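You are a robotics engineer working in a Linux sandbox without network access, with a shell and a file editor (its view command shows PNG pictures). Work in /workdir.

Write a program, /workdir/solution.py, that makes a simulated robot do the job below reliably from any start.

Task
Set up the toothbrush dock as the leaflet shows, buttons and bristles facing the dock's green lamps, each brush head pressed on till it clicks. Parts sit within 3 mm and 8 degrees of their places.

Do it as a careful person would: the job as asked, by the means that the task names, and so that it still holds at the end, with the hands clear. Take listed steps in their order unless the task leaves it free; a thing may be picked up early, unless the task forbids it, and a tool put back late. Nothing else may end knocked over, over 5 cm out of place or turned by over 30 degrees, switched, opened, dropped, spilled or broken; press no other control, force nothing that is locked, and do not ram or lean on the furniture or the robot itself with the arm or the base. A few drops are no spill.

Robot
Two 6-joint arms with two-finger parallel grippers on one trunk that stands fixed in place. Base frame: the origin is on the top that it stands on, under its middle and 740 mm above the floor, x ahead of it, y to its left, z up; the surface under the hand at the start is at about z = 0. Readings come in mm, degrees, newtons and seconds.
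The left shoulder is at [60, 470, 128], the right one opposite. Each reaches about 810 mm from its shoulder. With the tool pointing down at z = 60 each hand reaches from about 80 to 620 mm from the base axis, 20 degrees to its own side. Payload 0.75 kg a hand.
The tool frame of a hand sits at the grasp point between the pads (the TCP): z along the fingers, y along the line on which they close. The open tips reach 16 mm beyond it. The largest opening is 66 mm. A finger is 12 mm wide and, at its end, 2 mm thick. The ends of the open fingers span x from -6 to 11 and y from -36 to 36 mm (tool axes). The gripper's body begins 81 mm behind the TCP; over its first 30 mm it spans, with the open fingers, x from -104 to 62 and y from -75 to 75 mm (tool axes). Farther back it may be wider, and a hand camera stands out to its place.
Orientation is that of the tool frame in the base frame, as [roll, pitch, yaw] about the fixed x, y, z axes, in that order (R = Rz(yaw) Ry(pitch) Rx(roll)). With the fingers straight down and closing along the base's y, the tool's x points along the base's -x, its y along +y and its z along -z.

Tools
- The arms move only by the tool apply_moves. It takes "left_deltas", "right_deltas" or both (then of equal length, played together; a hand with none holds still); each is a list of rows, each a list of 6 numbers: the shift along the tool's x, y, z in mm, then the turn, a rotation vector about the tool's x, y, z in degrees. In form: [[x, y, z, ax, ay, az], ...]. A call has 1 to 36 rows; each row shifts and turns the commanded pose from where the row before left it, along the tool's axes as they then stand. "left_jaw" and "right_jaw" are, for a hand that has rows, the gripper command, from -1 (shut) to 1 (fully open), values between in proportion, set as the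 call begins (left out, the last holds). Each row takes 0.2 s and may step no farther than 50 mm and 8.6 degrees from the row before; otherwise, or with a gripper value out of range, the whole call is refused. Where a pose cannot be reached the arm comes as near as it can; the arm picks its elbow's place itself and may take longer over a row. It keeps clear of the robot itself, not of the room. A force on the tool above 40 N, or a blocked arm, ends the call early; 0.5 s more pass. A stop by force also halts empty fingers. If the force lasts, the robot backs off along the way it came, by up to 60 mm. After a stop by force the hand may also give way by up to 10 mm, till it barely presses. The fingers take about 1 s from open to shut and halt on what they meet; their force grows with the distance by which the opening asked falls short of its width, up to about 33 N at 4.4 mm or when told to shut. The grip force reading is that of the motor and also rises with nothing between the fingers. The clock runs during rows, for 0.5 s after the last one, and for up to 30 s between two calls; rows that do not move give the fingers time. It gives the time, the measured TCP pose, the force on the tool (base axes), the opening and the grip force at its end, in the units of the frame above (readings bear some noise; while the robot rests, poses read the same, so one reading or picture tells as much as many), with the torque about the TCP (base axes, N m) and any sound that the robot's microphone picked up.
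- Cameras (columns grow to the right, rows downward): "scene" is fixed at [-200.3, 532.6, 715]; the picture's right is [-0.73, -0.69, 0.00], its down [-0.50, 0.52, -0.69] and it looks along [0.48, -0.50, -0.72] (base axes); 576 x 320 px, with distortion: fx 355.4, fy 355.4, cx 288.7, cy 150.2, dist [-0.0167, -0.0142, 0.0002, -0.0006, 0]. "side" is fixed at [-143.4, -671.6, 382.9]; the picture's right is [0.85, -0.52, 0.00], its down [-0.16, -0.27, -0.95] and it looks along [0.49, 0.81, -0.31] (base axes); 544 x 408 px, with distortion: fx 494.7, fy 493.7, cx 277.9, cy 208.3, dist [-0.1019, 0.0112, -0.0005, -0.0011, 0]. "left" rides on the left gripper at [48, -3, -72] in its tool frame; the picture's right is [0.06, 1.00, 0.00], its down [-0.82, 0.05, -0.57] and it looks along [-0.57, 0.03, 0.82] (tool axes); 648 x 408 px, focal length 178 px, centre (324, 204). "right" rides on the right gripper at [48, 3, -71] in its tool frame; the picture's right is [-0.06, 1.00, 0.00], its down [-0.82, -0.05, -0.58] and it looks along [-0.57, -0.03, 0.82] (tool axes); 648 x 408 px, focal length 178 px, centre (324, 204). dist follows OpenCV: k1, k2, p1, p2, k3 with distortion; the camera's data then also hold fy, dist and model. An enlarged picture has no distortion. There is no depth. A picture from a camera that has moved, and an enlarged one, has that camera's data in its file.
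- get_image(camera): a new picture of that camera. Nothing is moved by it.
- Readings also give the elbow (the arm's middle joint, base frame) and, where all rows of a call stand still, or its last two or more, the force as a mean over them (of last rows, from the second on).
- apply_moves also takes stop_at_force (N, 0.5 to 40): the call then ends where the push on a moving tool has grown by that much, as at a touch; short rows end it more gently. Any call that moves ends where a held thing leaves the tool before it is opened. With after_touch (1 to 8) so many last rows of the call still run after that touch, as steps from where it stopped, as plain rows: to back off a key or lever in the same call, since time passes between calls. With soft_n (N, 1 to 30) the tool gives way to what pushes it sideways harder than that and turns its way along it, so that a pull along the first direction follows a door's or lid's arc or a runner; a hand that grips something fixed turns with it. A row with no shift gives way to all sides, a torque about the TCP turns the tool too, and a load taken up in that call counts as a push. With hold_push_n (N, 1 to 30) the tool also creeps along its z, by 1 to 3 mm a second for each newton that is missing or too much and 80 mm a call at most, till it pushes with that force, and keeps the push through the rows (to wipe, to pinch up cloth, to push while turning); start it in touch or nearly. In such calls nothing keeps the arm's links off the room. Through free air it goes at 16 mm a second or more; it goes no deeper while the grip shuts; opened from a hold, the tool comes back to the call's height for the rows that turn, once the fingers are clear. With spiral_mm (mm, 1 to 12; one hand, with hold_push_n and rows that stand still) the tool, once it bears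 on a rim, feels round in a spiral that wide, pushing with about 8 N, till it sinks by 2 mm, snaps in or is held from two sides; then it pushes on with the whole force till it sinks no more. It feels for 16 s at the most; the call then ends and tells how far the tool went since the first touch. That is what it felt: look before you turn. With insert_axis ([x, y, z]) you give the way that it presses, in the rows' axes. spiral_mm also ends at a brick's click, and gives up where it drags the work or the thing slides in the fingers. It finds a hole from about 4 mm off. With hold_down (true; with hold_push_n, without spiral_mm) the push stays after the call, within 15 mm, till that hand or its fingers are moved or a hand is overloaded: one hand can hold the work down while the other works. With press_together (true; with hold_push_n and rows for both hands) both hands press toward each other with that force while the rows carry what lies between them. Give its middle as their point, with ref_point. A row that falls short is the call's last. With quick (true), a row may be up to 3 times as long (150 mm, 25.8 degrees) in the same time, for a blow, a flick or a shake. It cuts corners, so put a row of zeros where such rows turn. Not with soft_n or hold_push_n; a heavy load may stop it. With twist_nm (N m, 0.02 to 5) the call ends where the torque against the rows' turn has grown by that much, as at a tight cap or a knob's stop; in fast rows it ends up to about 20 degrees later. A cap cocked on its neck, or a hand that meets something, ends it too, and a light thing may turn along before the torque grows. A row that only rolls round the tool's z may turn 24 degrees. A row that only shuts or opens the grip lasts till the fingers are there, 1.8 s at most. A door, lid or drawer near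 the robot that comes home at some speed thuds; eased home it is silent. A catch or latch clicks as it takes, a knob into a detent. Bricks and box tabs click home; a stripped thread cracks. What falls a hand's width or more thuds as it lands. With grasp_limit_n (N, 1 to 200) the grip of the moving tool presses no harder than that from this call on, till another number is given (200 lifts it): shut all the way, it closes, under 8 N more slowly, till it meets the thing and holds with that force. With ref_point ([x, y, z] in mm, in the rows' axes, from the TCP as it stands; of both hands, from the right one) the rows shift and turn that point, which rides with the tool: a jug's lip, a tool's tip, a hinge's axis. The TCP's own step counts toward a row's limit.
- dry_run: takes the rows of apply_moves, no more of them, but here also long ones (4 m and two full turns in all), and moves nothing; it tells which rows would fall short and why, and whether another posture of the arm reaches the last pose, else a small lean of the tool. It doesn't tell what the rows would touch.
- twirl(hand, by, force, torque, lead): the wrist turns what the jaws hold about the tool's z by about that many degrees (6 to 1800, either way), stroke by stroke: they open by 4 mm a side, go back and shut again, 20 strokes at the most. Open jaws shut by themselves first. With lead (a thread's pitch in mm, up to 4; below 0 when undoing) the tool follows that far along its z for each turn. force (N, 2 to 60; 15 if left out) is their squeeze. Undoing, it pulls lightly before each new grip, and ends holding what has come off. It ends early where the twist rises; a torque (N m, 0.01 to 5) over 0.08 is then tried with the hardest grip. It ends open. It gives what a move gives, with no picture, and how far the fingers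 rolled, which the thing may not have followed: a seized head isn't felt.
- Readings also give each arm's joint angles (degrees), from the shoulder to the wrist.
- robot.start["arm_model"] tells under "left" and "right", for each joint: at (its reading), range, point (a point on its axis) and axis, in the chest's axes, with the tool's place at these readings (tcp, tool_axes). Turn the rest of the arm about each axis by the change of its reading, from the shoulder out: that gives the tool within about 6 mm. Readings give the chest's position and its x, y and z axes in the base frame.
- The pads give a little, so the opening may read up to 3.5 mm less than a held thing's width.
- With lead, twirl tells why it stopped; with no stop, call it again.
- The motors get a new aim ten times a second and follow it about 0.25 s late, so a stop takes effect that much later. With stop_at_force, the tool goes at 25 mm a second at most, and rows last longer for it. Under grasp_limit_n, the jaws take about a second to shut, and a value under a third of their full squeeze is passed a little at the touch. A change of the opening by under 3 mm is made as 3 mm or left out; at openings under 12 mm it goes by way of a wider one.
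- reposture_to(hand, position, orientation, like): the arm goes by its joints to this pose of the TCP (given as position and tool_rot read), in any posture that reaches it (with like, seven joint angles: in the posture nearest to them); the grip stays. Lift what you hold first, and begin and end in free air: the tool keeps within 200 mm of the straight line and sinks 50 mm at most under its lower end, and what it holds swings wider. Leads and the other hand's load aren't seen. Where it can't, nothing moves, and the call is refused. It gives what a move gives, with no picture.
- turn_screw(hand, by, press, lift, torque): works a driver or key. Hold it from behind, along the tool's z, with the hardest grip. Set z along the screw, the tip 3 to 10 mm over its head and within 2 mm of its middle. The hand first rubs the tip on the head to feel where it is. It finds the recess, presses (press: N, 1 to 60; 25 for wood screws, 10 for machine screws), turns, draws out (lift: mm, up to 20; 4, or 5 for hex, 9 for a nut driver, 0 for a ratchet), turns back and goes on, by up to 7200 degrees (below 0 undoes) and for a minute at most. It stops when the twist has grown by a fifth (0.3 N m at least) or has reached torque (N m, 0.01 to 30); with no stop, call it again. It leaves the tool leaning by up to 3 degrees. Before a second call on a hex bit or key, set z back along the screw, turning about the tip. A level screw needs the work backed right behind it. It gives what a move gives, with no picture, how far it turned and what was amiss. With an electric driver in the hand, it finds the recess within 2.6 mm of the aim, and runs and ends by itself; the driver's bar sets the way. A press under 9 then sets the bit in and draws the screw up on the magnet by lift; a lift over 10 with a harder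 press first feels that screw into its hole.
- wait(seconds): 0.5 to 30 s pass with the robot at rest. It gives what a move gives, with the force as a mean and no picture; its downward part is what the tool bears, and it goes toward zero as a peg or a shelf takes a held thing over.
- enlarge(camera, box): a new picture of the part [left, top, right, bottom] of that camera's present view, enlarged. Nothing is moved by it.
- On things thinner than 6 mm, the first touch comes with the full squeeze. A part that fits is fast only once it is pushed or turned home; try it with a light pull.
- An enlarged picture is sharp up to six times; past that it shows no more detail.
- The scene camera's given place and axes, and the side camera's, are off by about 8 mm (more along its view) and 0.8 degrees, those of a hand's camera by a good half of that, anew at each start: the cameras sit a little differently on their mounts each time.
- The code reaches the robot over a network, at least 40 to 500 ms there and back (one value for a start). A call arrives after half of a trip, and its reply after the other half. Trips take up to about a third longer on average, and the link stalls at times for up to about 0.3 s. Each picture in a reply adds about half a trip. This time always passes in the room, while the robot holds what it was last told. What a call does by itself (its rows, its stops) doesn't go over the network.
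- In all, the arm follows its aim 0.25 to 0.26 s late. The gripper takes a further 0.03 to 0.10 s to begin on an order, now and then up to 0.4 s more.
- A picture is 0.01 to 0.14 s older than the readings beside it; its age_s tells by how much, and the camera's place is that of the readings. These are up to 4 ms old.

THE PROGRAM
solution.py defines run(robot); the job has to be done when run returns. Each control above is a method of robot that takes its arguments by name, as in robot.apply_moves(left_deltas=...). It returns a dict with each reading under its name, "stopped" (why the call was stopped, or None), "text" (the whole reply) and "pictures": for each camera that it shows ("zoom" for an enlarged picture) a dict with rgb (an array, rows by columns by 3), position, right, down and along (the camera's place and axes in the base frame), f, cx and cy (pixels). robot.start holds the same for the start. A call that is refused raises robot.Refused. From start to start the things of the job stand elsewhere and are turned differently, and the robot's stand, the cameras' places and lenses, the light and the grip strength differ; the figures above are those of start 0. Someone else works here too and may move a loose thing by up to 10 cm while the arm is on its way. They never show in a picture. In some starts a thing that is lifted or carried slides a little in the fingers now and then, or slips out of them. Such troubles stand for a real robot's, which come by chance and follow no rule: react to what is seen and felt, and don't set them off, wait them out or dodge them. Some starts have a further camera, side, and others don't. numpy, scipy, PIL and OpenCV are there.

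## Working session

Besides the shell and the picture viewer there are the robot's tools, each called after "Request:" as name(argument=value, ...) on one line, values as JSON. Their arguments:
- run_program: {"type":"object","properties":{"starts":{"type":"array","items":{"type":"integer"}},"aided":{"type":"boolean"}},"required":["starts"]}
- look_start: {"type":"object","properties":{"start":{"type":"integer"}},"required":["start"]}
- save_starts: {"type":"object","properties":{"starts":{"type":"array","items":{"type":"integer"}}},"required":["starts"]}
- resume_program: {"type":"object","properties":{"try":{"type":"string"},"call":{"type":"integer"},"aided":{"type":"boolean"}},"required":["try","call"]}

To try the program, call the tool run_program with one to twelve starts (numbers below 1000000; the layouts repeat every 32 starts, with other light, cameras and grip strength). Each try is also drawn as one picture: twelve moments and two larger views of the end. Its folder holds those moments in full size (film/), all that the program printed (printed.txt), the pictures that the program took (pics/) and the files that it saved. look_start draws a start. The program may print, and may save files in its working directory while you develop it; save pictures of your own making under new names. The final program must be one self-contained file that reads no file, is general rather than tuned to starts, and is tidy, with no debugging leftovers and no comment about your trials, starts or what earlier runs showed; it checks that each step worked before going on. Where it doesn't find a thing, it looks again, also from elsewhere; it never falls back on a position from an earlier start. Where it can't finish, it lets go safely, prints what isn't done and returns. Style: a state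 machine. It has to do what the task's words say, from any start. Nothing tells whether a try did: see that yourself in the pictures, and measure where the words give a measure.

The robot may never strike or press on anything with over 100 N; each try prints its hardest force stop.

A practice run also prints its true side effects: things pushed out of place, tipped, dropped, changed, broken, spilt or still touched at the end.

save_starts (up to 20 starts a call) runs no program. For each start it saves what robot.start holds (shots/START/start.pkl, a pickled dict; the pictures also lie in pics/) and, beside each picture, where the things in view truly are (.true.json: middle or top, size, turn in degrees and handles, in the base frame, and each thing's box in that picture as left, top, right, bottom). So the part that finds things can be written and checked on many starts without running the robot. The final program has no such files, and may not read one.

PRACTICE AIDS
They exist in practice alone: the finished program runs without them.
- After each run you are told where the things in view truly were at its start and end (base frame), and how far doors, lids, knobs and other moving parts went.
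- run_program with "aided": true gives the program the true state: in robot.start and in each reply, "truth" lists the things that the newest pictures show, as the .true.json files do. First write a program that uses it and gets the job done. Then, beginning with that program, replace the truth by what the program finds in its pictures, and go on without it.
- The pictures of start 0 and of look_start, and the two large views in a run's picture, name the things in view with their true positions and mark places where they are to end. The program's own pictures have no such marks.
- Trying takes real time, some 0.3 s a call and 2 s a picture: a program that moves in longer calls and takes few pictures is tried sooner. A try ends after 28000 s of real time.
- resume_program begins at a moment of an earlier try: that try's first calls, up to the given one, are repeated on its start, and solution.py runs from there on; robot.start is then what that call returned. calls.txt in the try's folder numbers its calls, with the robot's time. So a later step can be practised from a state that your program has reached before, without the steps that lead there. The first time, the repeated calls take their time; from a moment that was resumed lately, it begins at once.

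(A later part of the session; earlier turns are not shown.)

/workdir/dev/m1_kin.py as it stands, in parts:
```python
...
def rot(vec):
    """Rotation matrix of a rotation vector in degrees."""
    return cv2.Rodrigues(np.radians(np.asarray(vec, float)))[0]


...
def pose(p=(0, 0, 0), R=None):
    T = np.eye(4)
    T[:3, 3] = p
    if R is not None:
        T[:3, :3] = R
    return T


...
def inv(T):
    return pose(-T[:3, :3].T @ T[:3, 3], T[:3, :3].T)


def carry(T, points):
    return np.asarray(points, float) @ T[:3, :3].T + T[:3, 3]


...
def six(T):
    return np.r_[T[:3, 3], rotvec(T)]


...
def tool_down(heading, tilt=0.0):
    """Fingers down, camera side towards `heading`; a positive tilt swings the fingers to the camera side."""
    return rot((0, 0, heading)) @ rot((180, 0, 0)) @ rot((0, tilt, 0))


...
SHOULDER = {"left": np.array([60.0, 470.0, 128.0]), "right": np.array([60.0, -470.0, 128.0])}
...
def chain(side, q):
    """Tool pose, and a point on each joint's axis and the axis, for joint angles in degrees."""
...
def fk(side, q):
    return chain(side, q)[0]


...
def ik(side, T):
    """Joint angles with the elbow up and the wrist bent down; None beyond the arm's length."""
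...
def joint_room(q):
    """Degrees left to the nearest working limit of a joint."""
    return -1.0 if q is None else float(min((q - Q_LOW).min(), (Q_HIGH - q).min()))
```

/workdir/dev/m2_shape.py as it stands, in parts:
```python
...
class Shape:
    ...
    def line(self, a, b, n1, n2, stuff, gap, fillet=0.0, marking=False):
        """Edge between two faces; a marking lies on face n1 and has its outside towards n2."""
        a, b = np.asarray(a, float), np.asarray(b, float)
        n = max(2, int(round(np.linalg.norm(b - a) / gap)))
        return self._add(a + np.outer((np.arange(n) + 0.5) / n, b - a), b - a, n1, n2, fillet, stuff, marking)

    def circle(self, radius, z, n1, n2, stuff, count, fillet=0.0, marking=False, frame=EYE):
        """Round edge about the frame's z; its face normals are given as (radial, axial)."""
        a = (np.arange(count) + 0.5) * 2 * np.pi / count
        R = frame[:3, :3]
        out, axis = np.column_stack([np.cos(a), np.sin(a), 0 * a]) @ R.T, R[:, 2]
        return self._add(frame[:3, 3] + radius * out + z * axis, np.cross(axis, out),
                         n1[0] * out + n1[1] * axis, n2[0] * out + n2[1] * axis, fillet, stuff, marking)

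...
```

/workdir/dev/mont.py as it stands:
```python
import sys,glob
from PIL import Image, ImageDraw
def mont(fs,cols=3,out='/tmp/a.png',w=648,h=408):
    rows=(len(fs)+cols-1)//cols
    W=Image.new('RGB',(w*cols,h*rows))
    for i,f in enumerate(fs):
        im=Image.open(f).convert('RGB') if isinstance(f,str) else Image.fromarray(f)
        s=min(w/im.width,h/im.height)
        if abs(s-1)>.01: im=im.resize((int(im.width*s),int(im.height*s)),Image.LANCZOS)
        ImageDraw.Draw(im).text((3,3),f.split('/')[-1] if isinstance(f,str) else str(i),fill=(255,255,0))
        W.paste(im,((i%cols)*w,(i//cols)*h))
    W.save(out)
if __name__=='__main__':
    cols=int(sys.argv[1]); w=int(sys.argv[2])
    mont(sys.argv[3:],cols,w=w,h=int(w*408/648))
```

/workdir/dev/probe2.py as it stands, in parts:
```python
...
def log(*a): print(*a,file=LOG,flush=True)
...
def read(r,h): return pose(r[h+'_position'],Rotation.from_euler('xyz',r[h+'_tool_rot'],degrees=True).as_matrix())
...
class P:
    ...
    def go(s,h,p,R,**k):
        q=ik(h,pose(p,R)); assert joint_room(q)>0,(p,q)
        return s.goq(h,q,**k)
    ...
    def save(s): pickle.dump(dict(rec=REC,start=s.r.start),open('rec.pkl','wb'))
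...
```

View /tmp/a.png

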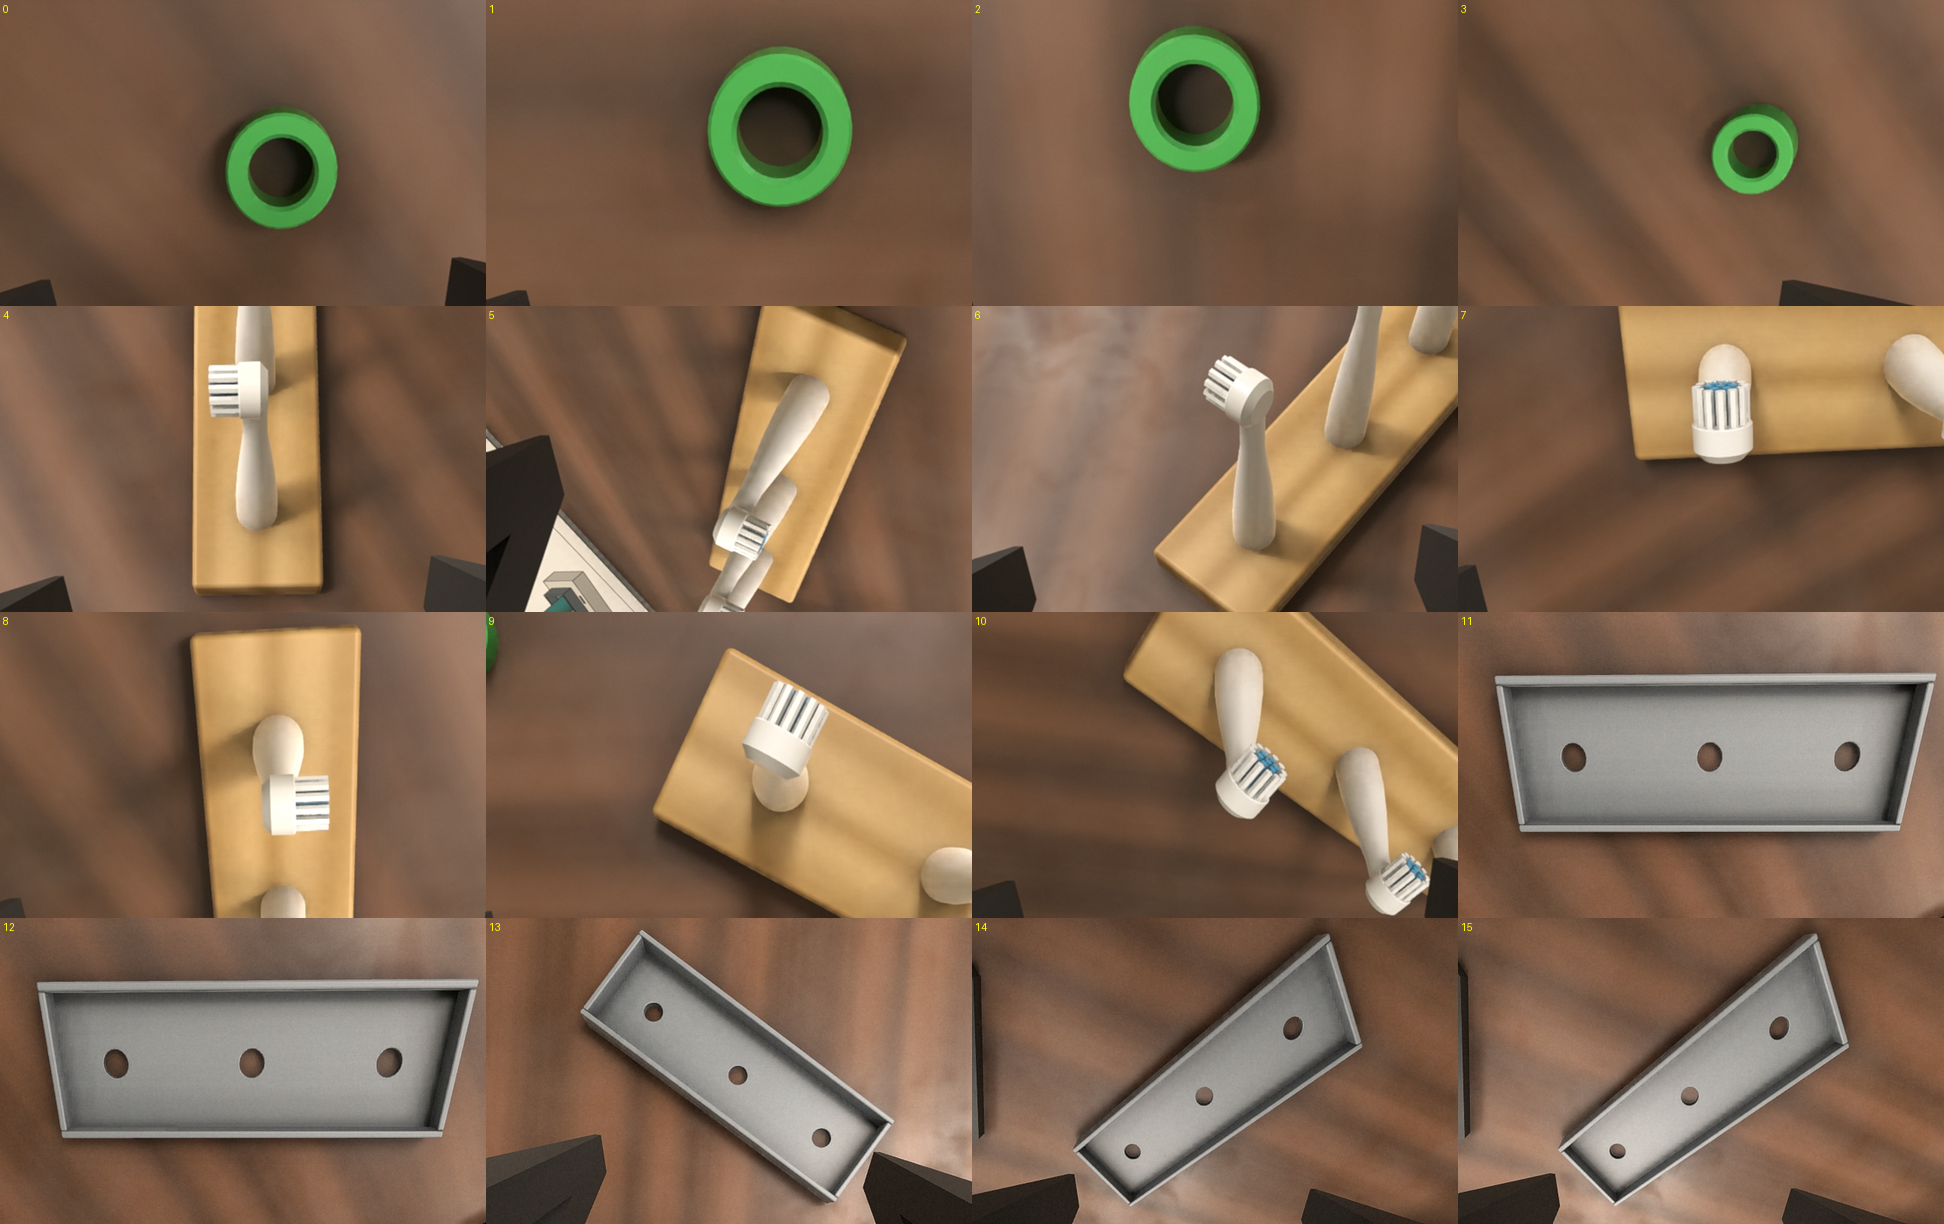

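```bash
cd /workdir; python3 - <<'E'
import pickle
R=pickle.load(open('runs/009_start0/rec.pkl','rb'))
for i,e in enumerate([e for e in R['rec'] if 'h' in e]):
    ls=[l for l in e['r']['text'].split('\n') if 'reach' in l]
    if ls: print(i,e['q'].round(),ls[0][50:170])
E
```

```text
12 [105. -39. 142. -45.  85. -77.] arm can: row 1 (row 1: the arm would meet the robot's body; short by 2.0 mm and 7.0 degrees)
13 [105. -14. 161. -58.  56. -41.] arm can: row 1 (row 1: the arm would meet the robot's body; short by 8.0 mm and 6.0 degrees)
18 [ 98. -28. 138. -54.  69. -81.] arm can: row 1 (row 1: the arm would meet the robot's body; short by 3.0 mm and 6.0 degrees)
19 [ 98. -20. 147. -60.  60. -66.] arm can: row 1 (row 1: the arm would meet the robot's body; short by 3.0 mm and 7.0 degrees)
20 [ 77. -38. 135. -23.  66.   5.] arm can: row 2 (row 2: the arm would meet the robot's body; short by 20.0 mm and 0.0 degrees)
36 [ -80.  -26.  123.   -0.   84. -137.] rm can: row 9 (row 9: the arm would meet the robot's body; short by 18.0 mm and 4.0 degrees)
37 [ -80.  -22.  135.   -0.   67. -137.] rm can: row 1 (row 1: the arm would meet the robot's body; short by 18.0 mm and 1.0 degrees)
38 [-86. -21. 118.   0.  82.  37.] rm can: row 1 (row 1: the arm would meet the robot's body; short by 2.0 mm and 7.0 degrees)
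39 [-86. -15. 132.   0.  62.  37.] rm can: row 1 (row 1: the arm would meet the robot's body; short by 5.0 mm and 7.0 degrees)
41 [ -49.  -68.  164.  -26.   59. -130.] rm can: row 2 (row 2: the arm would meet the robot's body; short by 5.0 mm and 0.0 degrees)
44 [-85. -23. 131.  -0.  72. 128.] rm can: row 2 (row 2: the arm would meet the robot's body; short by 17.0 mm and 0.0 degrees)
45 [-77. -31. 126.  -6.  81.  87.] rm can: row 1 (row 1: the arm would meet the robot's body; short by 13.0 mm and 0.0 degrees)
46 [-79. -21. 119.   0.  82. -46.] rm can: row 1 (row 1: the arm would meet the robot's body; short by 3.0 mm and 8.0 degrees)
47 [-79. -16. 132.   0.  64. -46.] rm can: row 1 (row 1: the arm would meet the robot's body; short by 4.0 mm and 8.0 degrees)
```

```bash
cd /workdir/dev; cat > e5.py <<'E'
def run(robot):
    p=P(robot)
    p.go('left',[350,360,300],tool_down(180)); p.go('right',[280,-150,260],tool_down(180))
    p.go('right',[300,-470,280],tool_down(180))
    h='left'
    p.go(h,[330,470,280],tool_down(180))
    T0=fk(h,p.cmd[h])
    for tgt in (pose([98,253,130],tool_down(57)),pose([100,60,60],tool_down(90)),pose([900,60,60],tool_down(90))):
        r=robot.dry_run(left_deltas=[six(inv(T0)@tgt).tolist()]); log({k:v for k,v in r.items()})
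    r=robot.dry_run(left_deltas=[six(inv(T0)@pose([200,300,130],tool_down(180))).tolist(),[-120,0,0,0,0,0],[0,-250,0,0,0,0],[0,0,-20,0,0,0]]); log(r)
    p.go(h,[300,100,240],tool_down(180))
    def mv(rows,tag,**k):
        r=robot.apply_moves(left_deltas=rows,**k); log(tag,r['t'],np.array(r['left_position']),np.array(r['left_tool_rot']),r['left_joint angles'],r['left_force'])
    for i in range(5): mv([[0]*6],'zero')
    for i in range(5): mv([[0,0,-20,0,0,0]],'up'); mv([[0,0,20,0,0,0]],'down')
    for i in range(5): mv([[0,0,-20,0,0,0]],'up'); mv([[0,0,2,0,0,0]]*10,'slow')
    for i in range(5): mv([[0,0,-20,0,0,0]],'up'); mv([[0,0,20,0,0,0]]+[[0]*6]*8,'hold')
    for i in range(10): mv([[0,.5,0,0,0,0]],'y')
    for i in range(10): mv([[0,0,.5,0,0,0]],'z')
    for i in range(10): mv([[0,0,.02,0,0,0]],'tiny')
    p.save()
E
cat m1_kin.py probe2.py e5.py > ../solution.py
```

```text
(no output)
```

Request:
run_program(starts=[0], aided=true)

```text
start 0: the program ran to its end; ended at 92 s after 74 calls; force stops 0; side effects: none; picture: runs/010_start0/film.png
truly, at the start (base frame, mm): toothbrush dock middle [295.0, 64.0, 21.0], turned -103.0 degrees; drip tray middle [89.0, 240.0, 8.0], turned 147.0 degrees; pink toothbrush handle middle [293.0, 256.0, 93.0], turned -81.0 degrees; yellow name ring middle [64.0, -146.0, 5.0], turned 52.0 degrees; black toothbrush handle middle [305.0, 386.0, 93.0], turned -117.0 degrees; green name ring middle [212.0, -292.0, 5.0], turned 86.0 degrees; teal toothbrush handle middle [299.0, 321.0, 93.0], turned -87.0 degrees; orange name ring middle [105.0, -25.0, 5.0], turned -150.0 degrees; brush head middle [309.0, -103.0, 50.0], turned -120.0 degrees; brush head middle [282.0, -151.0, 50.0], turned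 -120.0 degrees; brush head middle [255.0, -199.0, 50.0], turned -120.0 degrees; leaflet middle [530.0, -45.0, 133.0], turned -76.0 degrees; peg board middle [284.0, -152.0, 14.0], turned -120.0 degrees; handle block middle [299.0, 321.0, 12.0], turned -95.0 degrees
truly, at the end (base frame, mm): toothbrush dock middle [295.0, 64.0, 21.0], turned -103.0 degrees; drip tray middle [89.0, 240.0, 8.0], turned 147.0 degrees; pink toothbrush handle middle [293.0, 256.0, 93.0], turned -81.0 degrees; yellow name ring middle [64.0, -146.0, 5.0], turned 52.0 degrees; black toothbrush handle middle [305.0, 386.0, 93.0], turned -117.0 degrees; green name ring middle [212.0, -292.0, 5.0], turned 86.0 degrees; teal toothbrush handle middle [299.0, 321.0, 93.0], turned -87.0 degrees; orange name ring middle [105.0, -25.0, 5.0], turned -150.0 degrees; brush head middle [309.0, -103.0, 50.0], turned -120.0 degrees; brush head middle [282.0, -151.0, 50.0], turned -120.0 degrees; brush head middle [255.0, -199.0, 50.0], turned -120.0 degrees; leaflet middle [530.0, -45.0, 133.0], turned -76.0 degrees; handle block middle [299.0, 321.0, 12.0], turned -95.0 degrees; peg board middle [284.0, -152.0, 14.0], turned -120.0 degrees
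```

```bash
cd /workdir; sed -n '5,8p' runs/010_start0/log.txt | cut -c1-900;  sed -n '10,200p' runs/010_start0/log.txt | grep -v "^up" | cut -c1-125
```

```text
{'stopped': None, 'text': "left hand would fall short: row 1 (row 1: the arm would meet the robot's body; short by 18.0 mm and 6.0 degrees; no clear posture reaches the last pose from here; it does with the tool turned by [8.0, 13.0, 0.0] degrees about the base axes)", 'left hand would fall short': "row 1 (row 1: the arm would meet the robot's body; short by 18.0 mm and 6.0 degrees; no clear posture reaches the last pose from here; it does with the tool turned by [8.0, 13.0, 0.0] degrees about the base axes)", 'truth': [{'name': 'toothbrush dock', 'centre': [295.0, 64.0, 21.0], 'size': [200.0, 85.0, 42.0], 'yaw': -103.0, 'tilt': 0, 'foot_top_z': [0.0, 42.0]}, {'name': 'drip tray', 'centre': [89.0, 240.0, 8.0], 'size': [172.0, 56.0, 16.0], 'yaw': 147.0, 'tilt': 0, 'foot_top_z': [0.0, 16.0]}, {'name': 'pink toothbrush handle', 'centre': [293.0, 256.0, 93.0], 'size': [28.0, 28.0, 175.0], 'y
{'stopped': None, 'text': "left hand would fall short: row 1 (row 1: the arm would meet the robot's body; short by 90.0 mm and 15.0 degrees; no clear posture reaches the last pose from here; it does with the tool turned by [0.0, 30.0, 0.0] degrees about the base axes)", 'left hand would fall short': "row 1 (row 1: the arm would meet the robot's body; short by 90.0 mm and 15.0 degrees; no clear posture reaches the last pose from here; it does with the tool turned by [0.0, 30.0, 0.0] degrees about the base axes)", 'truth': [{'name': 'toothbrush dock', 'centre': [295.0, 64.0, 21.0], 'size': [200.0, 85.0, 42.0], 'yaw': -103.0, 'tilt': 0, 'foot_top_z': [0.0, 42.0]}, {'name': 'drip tray', 'centre': [89.0, 240.0, 8.0], 'size': [172.0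, 56.0, 16.0], 'yaw': 147.0, 'tilt': 0, 'foot_top_z': [0.0, 16.0]}, {'name': 'pink toothbrush handle', 'centre': [293.0, 256.0, 93.0], 'size': [28.0, 28.0, 175.0], 
{'stopped': None, 'text': 'left hand would fall short: row 1 (row 1: the arm is stretched; short by 416.0 mm and 51.0 degrees; no clear posture reaches the last pose from here)', 'left hand would fall short': 'row 1 (row 1: the arm is stretched; short by 416.0 mm and 51.0 degrees; no clear posture reaches the last pose from here)', 'truth': [{'name': 'toothbrush dock', 'centre': [295.0, 64.0, 21.0], 'size': [200.0, 85.0, 42.0], 'yaw': -103.0, 'tilt': 0, 'foot_top_z': [0.0, 42.0]}, {'name': 'drip tray', 'centre': [89.0, 240.0, 8.0], 'size': [172.0, 56.0, 16.0], 'yaw': 147.0, 'tilt': 0, 'foot_top_z': [0.0, 16.0]}, {'name': 'pink toothbrush handle', 'centre': [293.0, 256.0, 93.0], 'size': [28.0, 28.0, 175.0], 'yaw': -81.0, 'tilt': 0, 'foot_top_z': [5.0, 180.0]}, {'name': 'yellow name ring', 'centre': [64.0, -146.0, 5.0], 'size': [23.0, 23.0, 9.0], 'yaw': 52.0, 'tilt': 0, 'foot_top_z': [0.0,
{'stopped': None, 'text': 'every row is in reach', 'every row is in reach': '', 'truth': [{'name': 'toothbrush dock', 'centre': [295.0, 64.0, 21.0], 'size': [200.0, 85.0, 42.0], 'yaw': -103.0, 'tilt': 0, 'foot_top_z': [0.0, 42.0]}, {'name': 'drip tray', 'centre': [89.0, 240.0, 8.0], 'size': [172.0, 56.0, 16.0], 'yaw': 147.0, 'tilt': 0, 'foot_top_z': [0.0, 16.0]}, {'name': 'pink toothbrush handle', 'centre': [293.0, 256.0, 93.0], 'size': [28.0, 28.0, 175.0], 'yaw': -81.0, 'tilt': 0, 'foot_top_z': [5.0, 180.0]}, {'name': 'yellow name ring', 'centre': [64.0, -146.0, 5.0], 'size': [23.0, 23.0, 9.0], 'yaw': 52.0, 'tilt': 0, 'foot_top_z': [0.0, 9.0]}, {'name': 'black toothbrush handle', 'centre': [305.0, 386.0, 93.0], 'size': [28.0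, 28.0, 175.0], 'yaw': -117.0, 'tilt': 0, 'foot_top_z': [5.0, 180.0]}, {'name': 'green name ring', 'centre': [212.0, -292.0, 5.0], 'size': [23.0, 23.0, 9.0], 'yaw': 
zero 14.1 [298.6 100.8 238.4] [179.2   0.  179.7] [57.3, 17.1, 0.0, 65.1, -0.4, 98.5, 56.9] [-2.2, 2.7, -1.8]
zero 15.1 [298.7 100.6 238.5] [179.2   0.  179.7] [57.3, 17.1, 0.0, 65.1, -0.4, 98.5, 56.9] [-1.5, 1.8, -1.5]
zero 16.0 [299.1 100.8 238.8] [179.2   0.1 179.7] [57.3, 17.1, 0.0, 65.1, -0.4, 98.5, 56.9] [-1.3, 2.8, -1.4]
zero 17.0 [299.2 100.7 238.8] [179.2   0.1 179.7] [57.3, 17.1, 0.0, 65.0, -0.4, 98.5, 56.9] [-1.7, 1.4, -0.7]
zero 17.9 [299.3 100.6 238.9] [179.3   0.1 179.7] [57.3, 17.1, 0.0, 65.0, -0.4, 98.5, 56.9] [-1.2, 2.3, -1.9]
down 19.8 [300.8  97.9 236.3] [179.1   0.  179.7] [57.3, 17.8, 0.0, 64.3, -0.4, 98.6, 56.9] [1.0, -2.3, 1.3]
down 21.7 [301.2  97.6 238.5] [179.2   0.1 179.7] [57.3, 17.9, 0.0, 63.9, -0.5, 98.8, 56.9] [1.0, -1.4, 1.4]
down 23.6 [301.2  98.1 237.2] [179.1   0.  179.7] [57.3, 17.9, 0.0, 64.1, -0.5, 98.7, 56.9] [0.8, -2.5, 2.3]
down 25.5 [301.1  97.8 237.5] [179.2   0.  179.8] [57.3, 17.9, 0.0, 64.0, -0.5, 98.8, 56.9] [1.6, -2.7, 2.3]
down 27.4 [301.   97.8 237. ] [179.1   0.  179.8] [57.3, 17.9, 0.0, 64.2, -0.5, 98.7, 57.0] [0.9, -3.3, 2.2]
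slow 31.1 [301.   98.  236.6] [179.1   0.  179.8] [57.3, 17.9, 0.0, 64.2, -0.5, 98.7, 57.0] [0.8, -2.6, 1.1]
slow 34.8 [301.   97.9 237.2] [179.1   0.  179.8] [57.3, 17.9, 0.0, 64.1, -0.5, 98.8, 57.0] [1.3, -2.4, 1.1]
slow 38.5 [301.3  97.8 236.2] [179.    0.  179.8] [57.3, 18.0, 0.0, 64.2, -0.5, 98.7, 57.0] [1.7, -2.4, 1.2]
slow 42.2 [301.3  98.1 235.4] [179.    0.  179.8] [57.3, 18.0, 0.0, 64.4, -0.5, 98.6, 57.0] [1.5, -2.4, 1.1]
slow 45.9 [301.3  98.  235.2] [179.    0.  179.8] [57.3, 17.9, 0.0, 64.4, -0.5, 98.6, 57.0] [2.1, -3.0, 1.4]
hold 49.4 [301.2  98.2 236.1] [179.    0.  179.8] [57.3, 17.9, 0.0, 64.3, -0.5, 98.7, 57.0] [2.6, -3.9, 1.8]
hold 52.9 [301.3  98.4 237.2] [179.    0.  179.8] [57.3, 17.9, 0.0, 64.1, -0.5, 98.8, 57.0] [1.6, -2.4, 0.4]
hold 56.4 [301.3  98.5 236.3] [179.    0.  179.8] [57.2, 17.9, 0.0, 64.3, -0.5, 98.7, 57.0] [1.8, -2.5, 1.0]
hold 59.9 [301.2  98.4 235.9] [179.    0.  179.8] [57.2, 17.9, 0.0, 64.4, -0.5, 98.6, 57.0] [0.5, -2.5, 1.0]
hold 63.5 [301.2  98.7 235.6] [178.9  -0.1 179.8] [57.2, 17.8, 0.0, 64.5, -0.5, 98.6, 57.0] [2.7, -3.0, 1.8]
y 64.5 [301.2  98.6 235.3] [178.9   0.  179.8] [57.2, 17.8, 0.0, 64.6, -0.5, 98.5, 57.0] [2.6, -3.0, 1.5]
y 65.4 [301.2  98.7 235.3] [178.9   0.  179.8] [57.2, 17.8, 0.0, 64.6, -0.5, 98.5, 57.0] [1.9, -2.1, 2.0]
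y 66.4 [301.2  98.8 235.2] [178.9   0.  179.8] [57.2, 17.8, 0.0, 64.7, -0.5, 98.5, 57.0] [1.7, -3.1, 2.0]
y 67.3 [300.8  99.3 234.7] [178.9  -0.1 179.8] [57.2, 17.8, 0.0, 64.8, -0.5, 98.5, 57.0] [2.9, -2.6, 1.6]
y 68.3 [300.9  99.7 233.6] [178.7  -0.2 179.9] [57.2, 17.8, 0.0, 65.0, -0.5, 98.4, 57.0] [2.3, -3.4, 2.3]
y 69.4 [300.8  99.8 233.6] [178.7  -0.2 179.9] [57.2, 17.7, 0.0, 65.1, -0.5, 98.4, 57.0] [2.3, -3.3, 1.7]
y 70.4 [301.1 100.4 232.6] [178.6  -0.2 179.9] [57.1, 17.7, 0.0, 65.3, -0.5, 98.3, 56.9] [2.1, -3.8, 2.3]
y 71.4 [301.1 100.5 232.7] [178.7  -0.2 179.9] [57.1, 17.7, 0.0, 65.3, -0.5, 98.3, 56.9] [2.8, -3.8, 1.0]
y 72.3 [301.5 101.1 232.5] [178.6  -0.2 179.9] [57.0, 17.6, 0.0, 65.4, -0.5, 98.3, 56.9] [2.0, -3.6, 1.6]
y 73.2 [301.2 102.4 232.1] [178.6  -0.3 179.9] [57.0, 17.4, 0.0, 65.9, -0.5, 98.1, 56.8] [4.1, -3.5, 1.9]
z 74.2 [301.2 102.5 232.1] [178.6  -0.3 179.9] [57.0, 17.3, 0.0, 65.9, -0.5, 98.1, 56.8] [2.3, -3.6, 1.9]
z 75.1 [301.2 102.6 232.2] [178.6  -0.3 179.9] [57.0, 17.3, 0.0, 66.0, -0.5, 98.1, 56.8] [2.1, -3.0, 0.5]
z 76.1 [301.4 102.3 232.1] [178.7  -0.2 179.9] [57.0, 17.3, 0.0, 66.0, -0.5, 97.9, 56.8] [2.5, -3.2, 2.2]
z 77.0 [301.4 102.4 232.1] [178.7  -0.2 179.9] [57.0, 17.3, 0.0, 66.1, -0.5, 97.9, 56.8] [2.5, -3.6, 1.7]
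z 78.0 [301.5 102.2 231.6] [178.8  -0.1 179.9] [57.0, 17.2, 0.0, 66.2, -0.5, 97.7, 56.8] [2.4, -3.6, 1.5]
z 79.0 [301.  102.3 230. ] [178.7  -0.2 179.9] [57.0, 17.2, 0.0, 66.5, -0.5, 97.5, 56.8] [2.0, -2.6, 1.8]
z 80.0 [300.9 102.4 230. ] [178.7  -0.2 179.9] [57.0, 17.2, 0.0, 66.6, -0.5, 97.5, 56.8] [2.4, -3.6, 2.1]
z 80.9 [301.  102.3 230. ] [178.7  -0.2 179.9] [57.0, 17.2, 0.0, 66.6, -0.5, 97.4, 56.8] [1.7, -2.8, 0.5]
z 81.9 [301.  102.4 230. ] [178.7  -0.2 179.9] [57.0, 17.1, 0.0, 66.6, -0.5, 97.4, 56.8] [1.9, -3.1, 0.6]
z 82.9 [301.1 102.3 229.5] [178.8  -0.1 180. ] [57.0, 17.1, 0.0, 66.8, -0.5, 97.2, 56.8] [2.7, -3.5, 1.4]
tiny 83.8 [301.  102.5 228.5] [178.7  -0.2 180. ] [57.0, 17.1, 0.0, 67.0, -0.5, 97.1, 56.8] [2.2, -3.8, 1.5]
tiny 84.8 [301.  102.6 228.5] [178.7  -0.2 180. ] [57.0, 17.1, 0.0, 67.0, -0.5, 97.1, 56.8] [1.8, -2.8, 1.0]
tiny 85.7 [300.9 102.7 228.5] [178.8  -0.1 180. ] [57.0, 17.1, 0.0, 67.0, -0.5, 97.1, 56.8] [1.8, -2.7, 1.4]
tiny 86.7 [300.9 102.8 228.6] [178.8  -0.1 180. ] [57.0, 17.0, 0.0, 67.1, -0.5, 97.0, 56.8] [1.3, -2.0, 0.7]
tiny 87.6 [300.9 102.8 228.6] [178.8  -0.1 180. ] [57.0, 17.0, 0.0, 67.1, -0.5, 97.0, 56.8] [1.6, -2.3, 0.9]
tiny 88.6 [300.9 102.9 228.7] [178.8  -0.1 180. ] [57.0, 17.0, 0.0, 67.1, -0.5, 97.0, 56.8] [2.2, -2.5, 1.6]
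tiny 89.5 [300.8 103.  228.7] [178.8  -0.1 180. ] [57.0, 17.0, 0.0, 67.1, -0.5, 97.0, 56.8] [1.5, -2.5, 0.2]
tiny 90.4 [300.8 103.  228.8] [178.8  -0.1 180. ] [57.0, 16.9, 0.0, 67.2, -0.5, 97.0, 56.8] [1.6, -2.6, 2.0]
tiny 91.3 [300.9 103.  228.8] [178.8  -0.1 180. ] [57.0, 16.9, 0.0, 67.2, -0.5, 97.0, 56.8] [1.3, -2.2, 0.9]
tiny 92.3 [300.9 103.  228.9] [178.8  -0.1 180. ] [57.0, 16.9, 0.0, 67.2, -0.5, 97.0, 56.8] [2.0, -2.2, 0.9]
```

```bash
cd /workdir/dev; cat > e6.py <<'E'
def run(robot):
    p=P(robot); rng=np.random.default_rng(2); out=[]
    p.go('left',[350,360,300],tool_down(180)); p.go('right',[280,-150,260],tool_down(180))
    p.go('right',[330,-520,280],tool_down(180))
    p.go('left',[330,520,280],tool_down(180))
    for h,n in(('left',420),('right',180)):
        s=np.sign(SHOULDER[h][1])
        r=p.go(h,[300,s*250,280],tool_down(180)); q0=ik(h,read(r,h)); t0=time.time()
        while n and time.time()-t0<600:
            pos=[rng.uniform(-170,260),s*rng.uniform(-120,450),rng.choice([17,rng.uniform(15,300)])]
            R=tool_down(rng.uniform(-180,180))
            if rng.random()<.4: a=rng.uniform(0,6.3); R=rot(rng.uniform(0,45)*np.array([np.cos(a),np.sin(a),0]))@R
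            q=ik(h,pose(pos,R))
            if joint_room(q)<2: continue
            mid=q0.copy(); mid[5]=q[5]
            qs=[q0+(mid-q0)*k/4 for k in range(5)]+[mid+(q-mid)*(1-(1-k/32)**1.4) for k in range(1,33)]
            Ts=[fk(h,x) for x in qs]
            r=robot.dry_run(**{h+'_deltas':[six(inv(a)@b).tolist() for a,b in zip(Ts,Ts[1:])]})
            out.append(dict(h=h,qs=np.array(qs),text=r['text'])); n-=1
        log(h,n,time.time()-t0)
        p.go(h,[330,s*520,280],tool_down(180))
    pickle.dump(out,open('dry.pkl','wb'))
    p.save()
E
cat m1_kin.py probe2.py e6.py > ../solution.py
```

```text
(no output)
```

Request:
run_program(starts=[0])

```text
start 0: the program ran to its end; ended at 171 s after 608 calls; force stops 0; side effects: none; picture: runs/011_start0/film.png
truly, at the start (base frame, mm): toothbrush dock middle [295.0, 64.0, 21.0], turned -103.0 degrees; drip tray middle [89.0, 240.0, 8.0], turned 147.0 degrees; pink toothbrush handle middle [293.0, 256.0, 93.0], turned -81.0 degrees; yellow name ring middle [64.0, -146.0, 5.0], turned 52.0 degrees; black toothbrush handle middle [305.0, 386.0, 93.0], turned -117.0 degrees; green name ring middle [212.0, -292.0, 5.0], turned 86.0 degrees; teal toothbrush handle middle [299.0, 321.0, 93.0], turned -87.0 degrees; orange name ring middle [105.0, -25.0, 5.0], turned -150.0 degrees; brush head middle [309.0, -103.0, 50.0], turned -120.0 degrees; brush head middle [282.0, -151.0, 50.0], turned -120.0 degrees; brush head middle [255.0, -199.0, 50.0], turned -120.0 degrees; leaflet middle [530.0, -45.0, 133.0], turned -76.0 degrees; peg board middle [284.0, -152.0, 14.0], turned -120.0 degrees; handle block middle [299.0, 321.0, 12.0], turned -95.0 degrees
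truly, at the end (base frame, mm): toothbrush dock middle [295.0, 64.0, 21.0], turned -103.0 degrees; drip tray middle [89.0, 240.0, 8.0], turned 147.0 degrees; pink toothbrush handle middle [293.0, 256.0, 93.0], turned -81.0 degrees; yellow name ring middle [64.0, -146.0, 5.0], turned 52.0 degrees; black toothbrush handle middle [305.0, 386.0, 93.0], turned -117.0 degrees; green name ring middle [212.0, -292.0, 5.0], turned 86.0 degrees; teal toothbrush handle middle [299.0, 321.0, 93.0], turned -87.0 degrees; orange name ring middle [105.0, -25.0, 5.0], turned -150.0 degrees; brush head middle [309.0, -103.0, 50.0], turned -120.0 degrees; brush head middle [282.0, -151.0, 50.0], turned -120.0 degrees; brush head middle [255.0, -199.0, 50.0], turned -120.0 degrees; handle block middle [299.0, 321.0, 12.0], turned -95.0 degrees
```

```bash
cd /workdir/dev; tail -4 ../runs/011_start0/log.txt | cut -c1-100; cat > t8.py <<'E'
import pickle,re,collections
from dbg import *
D=pickle.load(open('../runs/011_start0/dry.pkl','rb'))
print(collections.Counter(re.sub(r'[-\d.]+','',d['text'].split(';')[0].split('(')[-1]) for d in D))
print([d['text'] for d in D if 'short' in d['text']][:2])
ok=[];bad=[]
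for d in D:
    m=re.search(r"row (\d+): the arm would meet",d['text'])
    if m: k=int(m.group(1)); bad.append((d['h'],d['qs'][k])); ok+=[(d['h'],q) for q in d['qs'][max(k-6,0):k]]
    elif 'every' in d['text']: ok+=[(d['h'],q) for q in d['qs'][[12,16,20,24,28,32,36]]]
pickle.dump((ok,bad),open('/tmp/sc.pkl','wb'))
import matplotlib; matplotlib.use('Agg'); import matplotlib.pyplot as plt
fig,ax=plt.subplots(1,3,figsize=(18,8))
for h,q in ok[::3]:
    T=fk(h,q); p=carry(T,(0,0,-96)); ax[0].plot(p[0],p[1],'.',c='g',ms=2)
for h,q in bad:
    T=fk(h,q); p=carry(T,[(-104,0,-96),(62,0,-96),(0,0,-96)]); ax[0].plot(p[:2,0],p[:2,1],'-',c='r',lw=.4); ax[0].plot(p[1,0],p[1,1],'k.',ms=3)
    ax[1].plot(p[2,0],p[2,2],'r.'); ax[2].plot(p[2,0],p[2,1],'r.')
for a in ax: a.set_aspect('equal'); a.grid()
plt.tight_layout(); plt.savefig('/tmp/a.png',dpi=90)
E
python3 t8.py
```

```text
 l 120.0 q [ 10.49 -15.31  96.37   0.    98.94  10.49] err [ 0.14  0.36 -0.1  -0.24  0.09  0.  ] F [
 r 123.0 q [42.51 -5.73 86.66  0.   99.06 42.51] err [-0.12 -1.01  1.16  0.37 -0.49 -0.07] F [-2.4, 
right 0 46.73255801200867
 r 170.5 q [-10.49 -15.31  96.37   0.    98.94 -10.49] err [-1.02  0.24  0.6   1.13 -0.31 -0.75] F [
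Counter({"row : the arm would meet the robot's body": 422, 'every row is in reach': 178})
["left hand would fall short: row 18, 19, 20, 21, 22, 23, 24, 25, 26, 27, 28, 29, 30, 31, 32, 33, 34, 35, 36 (row 18: the arm would meet the robot's body; short by 6.0 mm and 1.0 degrees; no clear posture reaches the last pose from here)", "left hand would fall short: row 19, 20, 21, 22, 23, 24, 25, 26, 27, 28, 29, 30, 31, 32, 33, 34, 35, 36 (row 19: the arm would meet the robot's body; short by 26.0 mm and 2.0 degrees; no clear posture reaches the last pose from here)"]Traceback (most recent call last):
  File "/workdir/dev/t8.py", line 12, in <module>
    import matplotlib; matplotlib.use('Agg'); import matplotlib.pyplot as plt
    ^^^^^^^^^^^^^^^^^
ModuleNotFoundError: No module named 'matplotlib'
```

```bash
cd /workdir/dev; python3 - <<'E'
import pickle
from dbg import *
ok,bad=pickle.load(open('/tmp/sc.pkl','rb'))
im=np.full((1000,1600,3),255,np.uint8)
def P(x,y,k): return (int(k*800+300+x*1.0),int(500-y))
for k in range(2):
    for g in range(-300,500,100): cv2.line(im,P(g,-500,k),P(g,500,k),(220,220,220) if g else (0,0,0))
    for g in range(-500,501,100): cv2.line(im,P(-300,g,k),P(480,g,k),(220,220,220) if g else (0,0,0))
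for h,q in ok[::2]:
    p=carry(fk(h,q),(0,0,-96)); cv2.circle(im,P(p[0],p[1],0),1,(0,160,0),-1)
for h,q in bad:
    p=carry(fk(h,q),[(-104,0,-96),(62,0,-96),(0,0,-96)]); cv2.line(im,P(*p[0,:2],1),P(*p[1,:2],1),(255,120,120),1,cv2.LINE_AA); cv2.circle(im,P(*p[1,:2],1),2,(0,0,0),-1)
    cv2.circle(im,P(*p[2,:2],0),3,(int(np.clip(p[2,2]-100,0,255)),0,255-int(np.clip(p[2,2]-100,0,255))),-1)
cv2.imwrite('/tmp/a.png',im[...,::-1])
E
```

```text
(no output)
```

View /tmp/a.png

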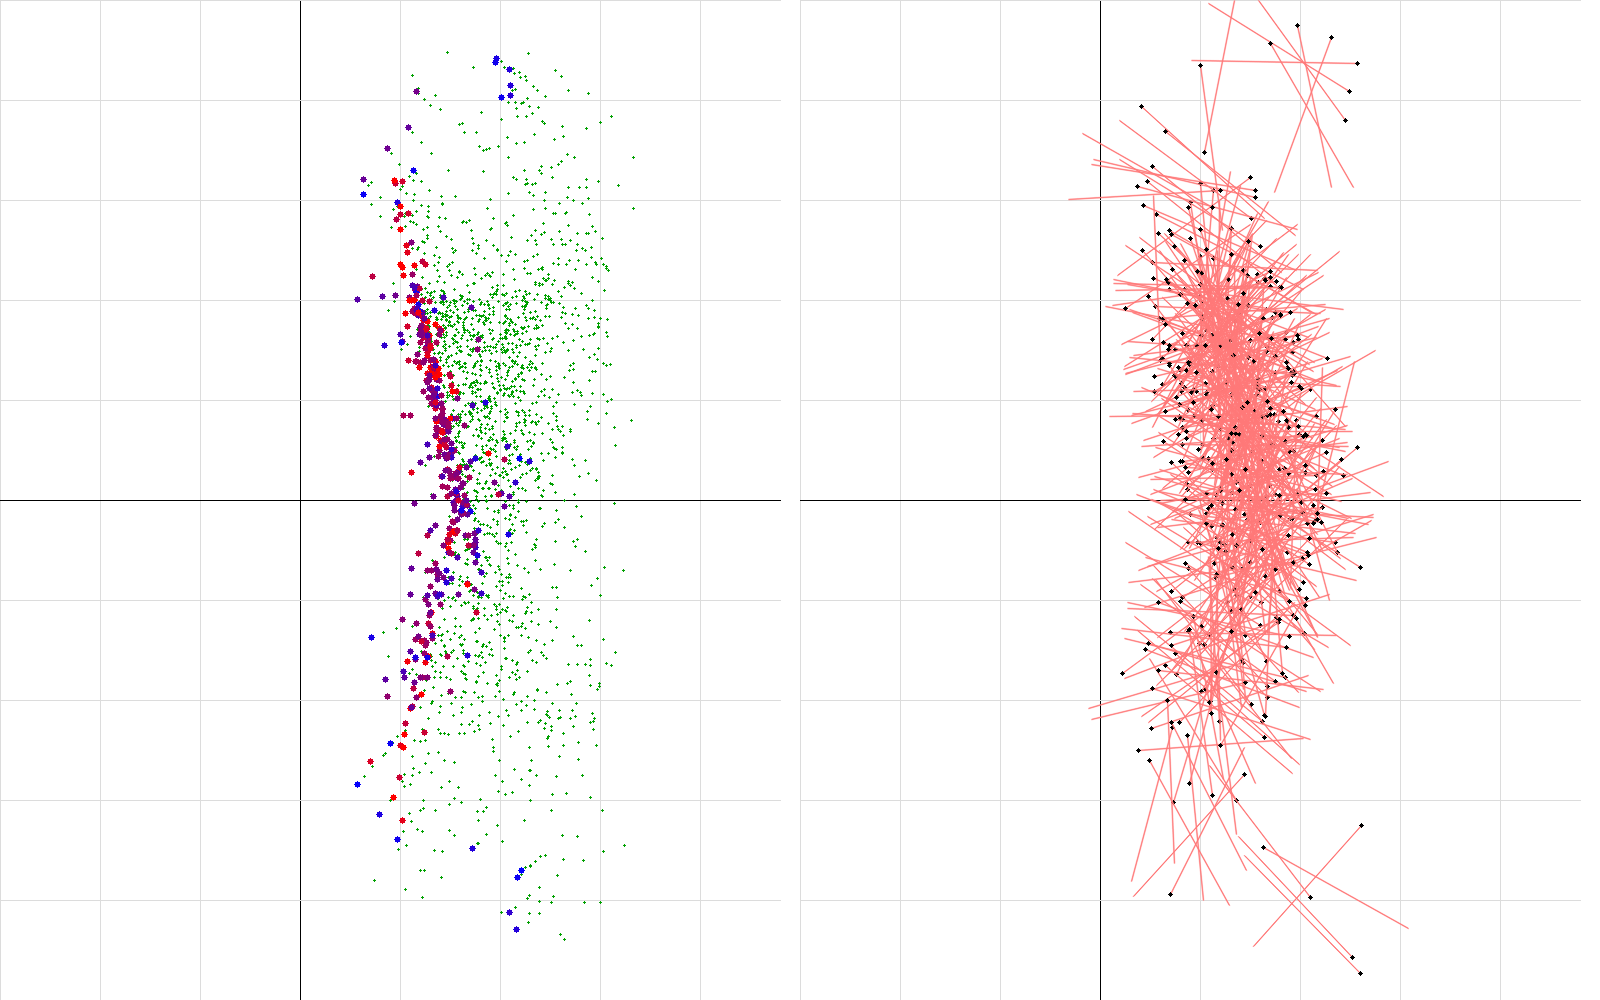

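```bash
cd /workdir/dev; python3 - <<'E'
import pickle
from dbg import *
ok,bad=pickle.load(open('/tmp/sc.pkl','rb'))
im=np.full((1000,1800,3),255,np.uint8)
def P(x,y,k): return (int(k*600+150+x*1.0),int(600-y))
for k in range(3):
    for g in range(-100,500,100): cv2.line(im,P(g,-400,k),P(g,600,k),(220,220,220) if g else (0,0,0))
    for g in range(-400,601,100): cv2.line(im,P(-150,g,k),P(430,g,k),(220,220,220) if g else (0,0,0))
for S,c,r in((ok,(0,170,0),1),(bad,(255,0,0),2)):
  for h,q in S:
    T,pts,ax=chain(h,q); s=np.sign(SHOULDER[h][1])
    for k,p in enumerate((pts[3],T[:3,3],pts[2])): cv2.circle(im,P(p[0],s*p[1],k),r,c if h=='left' or r==1 else (0,0,255),-1)
cv2.imwrite('/tmp/a.png',im[...,::-1])
for h,q in bad[:12]: print(q.round(),fk(h,q)[:3,3].round())
E
```

```text
[-78.  11.  92.   0.  77.  38.] [149.  72. 140.]
[-79.  30.  60.   0.  90.  18.] [154. -22. 158.]
[-78.  -1.  88.   0.  93.  16.] [135. 124. 245.]
[-78.  14. 111.   0.  54. 155.] [137. 103.  30.]
[-79.  24.  64.   0.  93. -68.] [147.   4. 192.]
[-79. -29. 111.   0.  98. -56.] [101. 270. 261.]
[ -78.   12.  106.   20.   60. -144.] [202.  95.  81.]
[-78.  -6. 125.   0.  61.  -5.] [119. 184.  88.]
[ -77.   -9.   89.    0.  101. -165.] [127. 171. 288.]
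[-77.  37.  59.  -0.  84. -11.] [175. -43. 105.]
[-79.  14.  97.   0.  70. 162.] [139.  68. 102.]
[-79.  14.  85.   0.  81.  86.] [140.  49. 157.]
```

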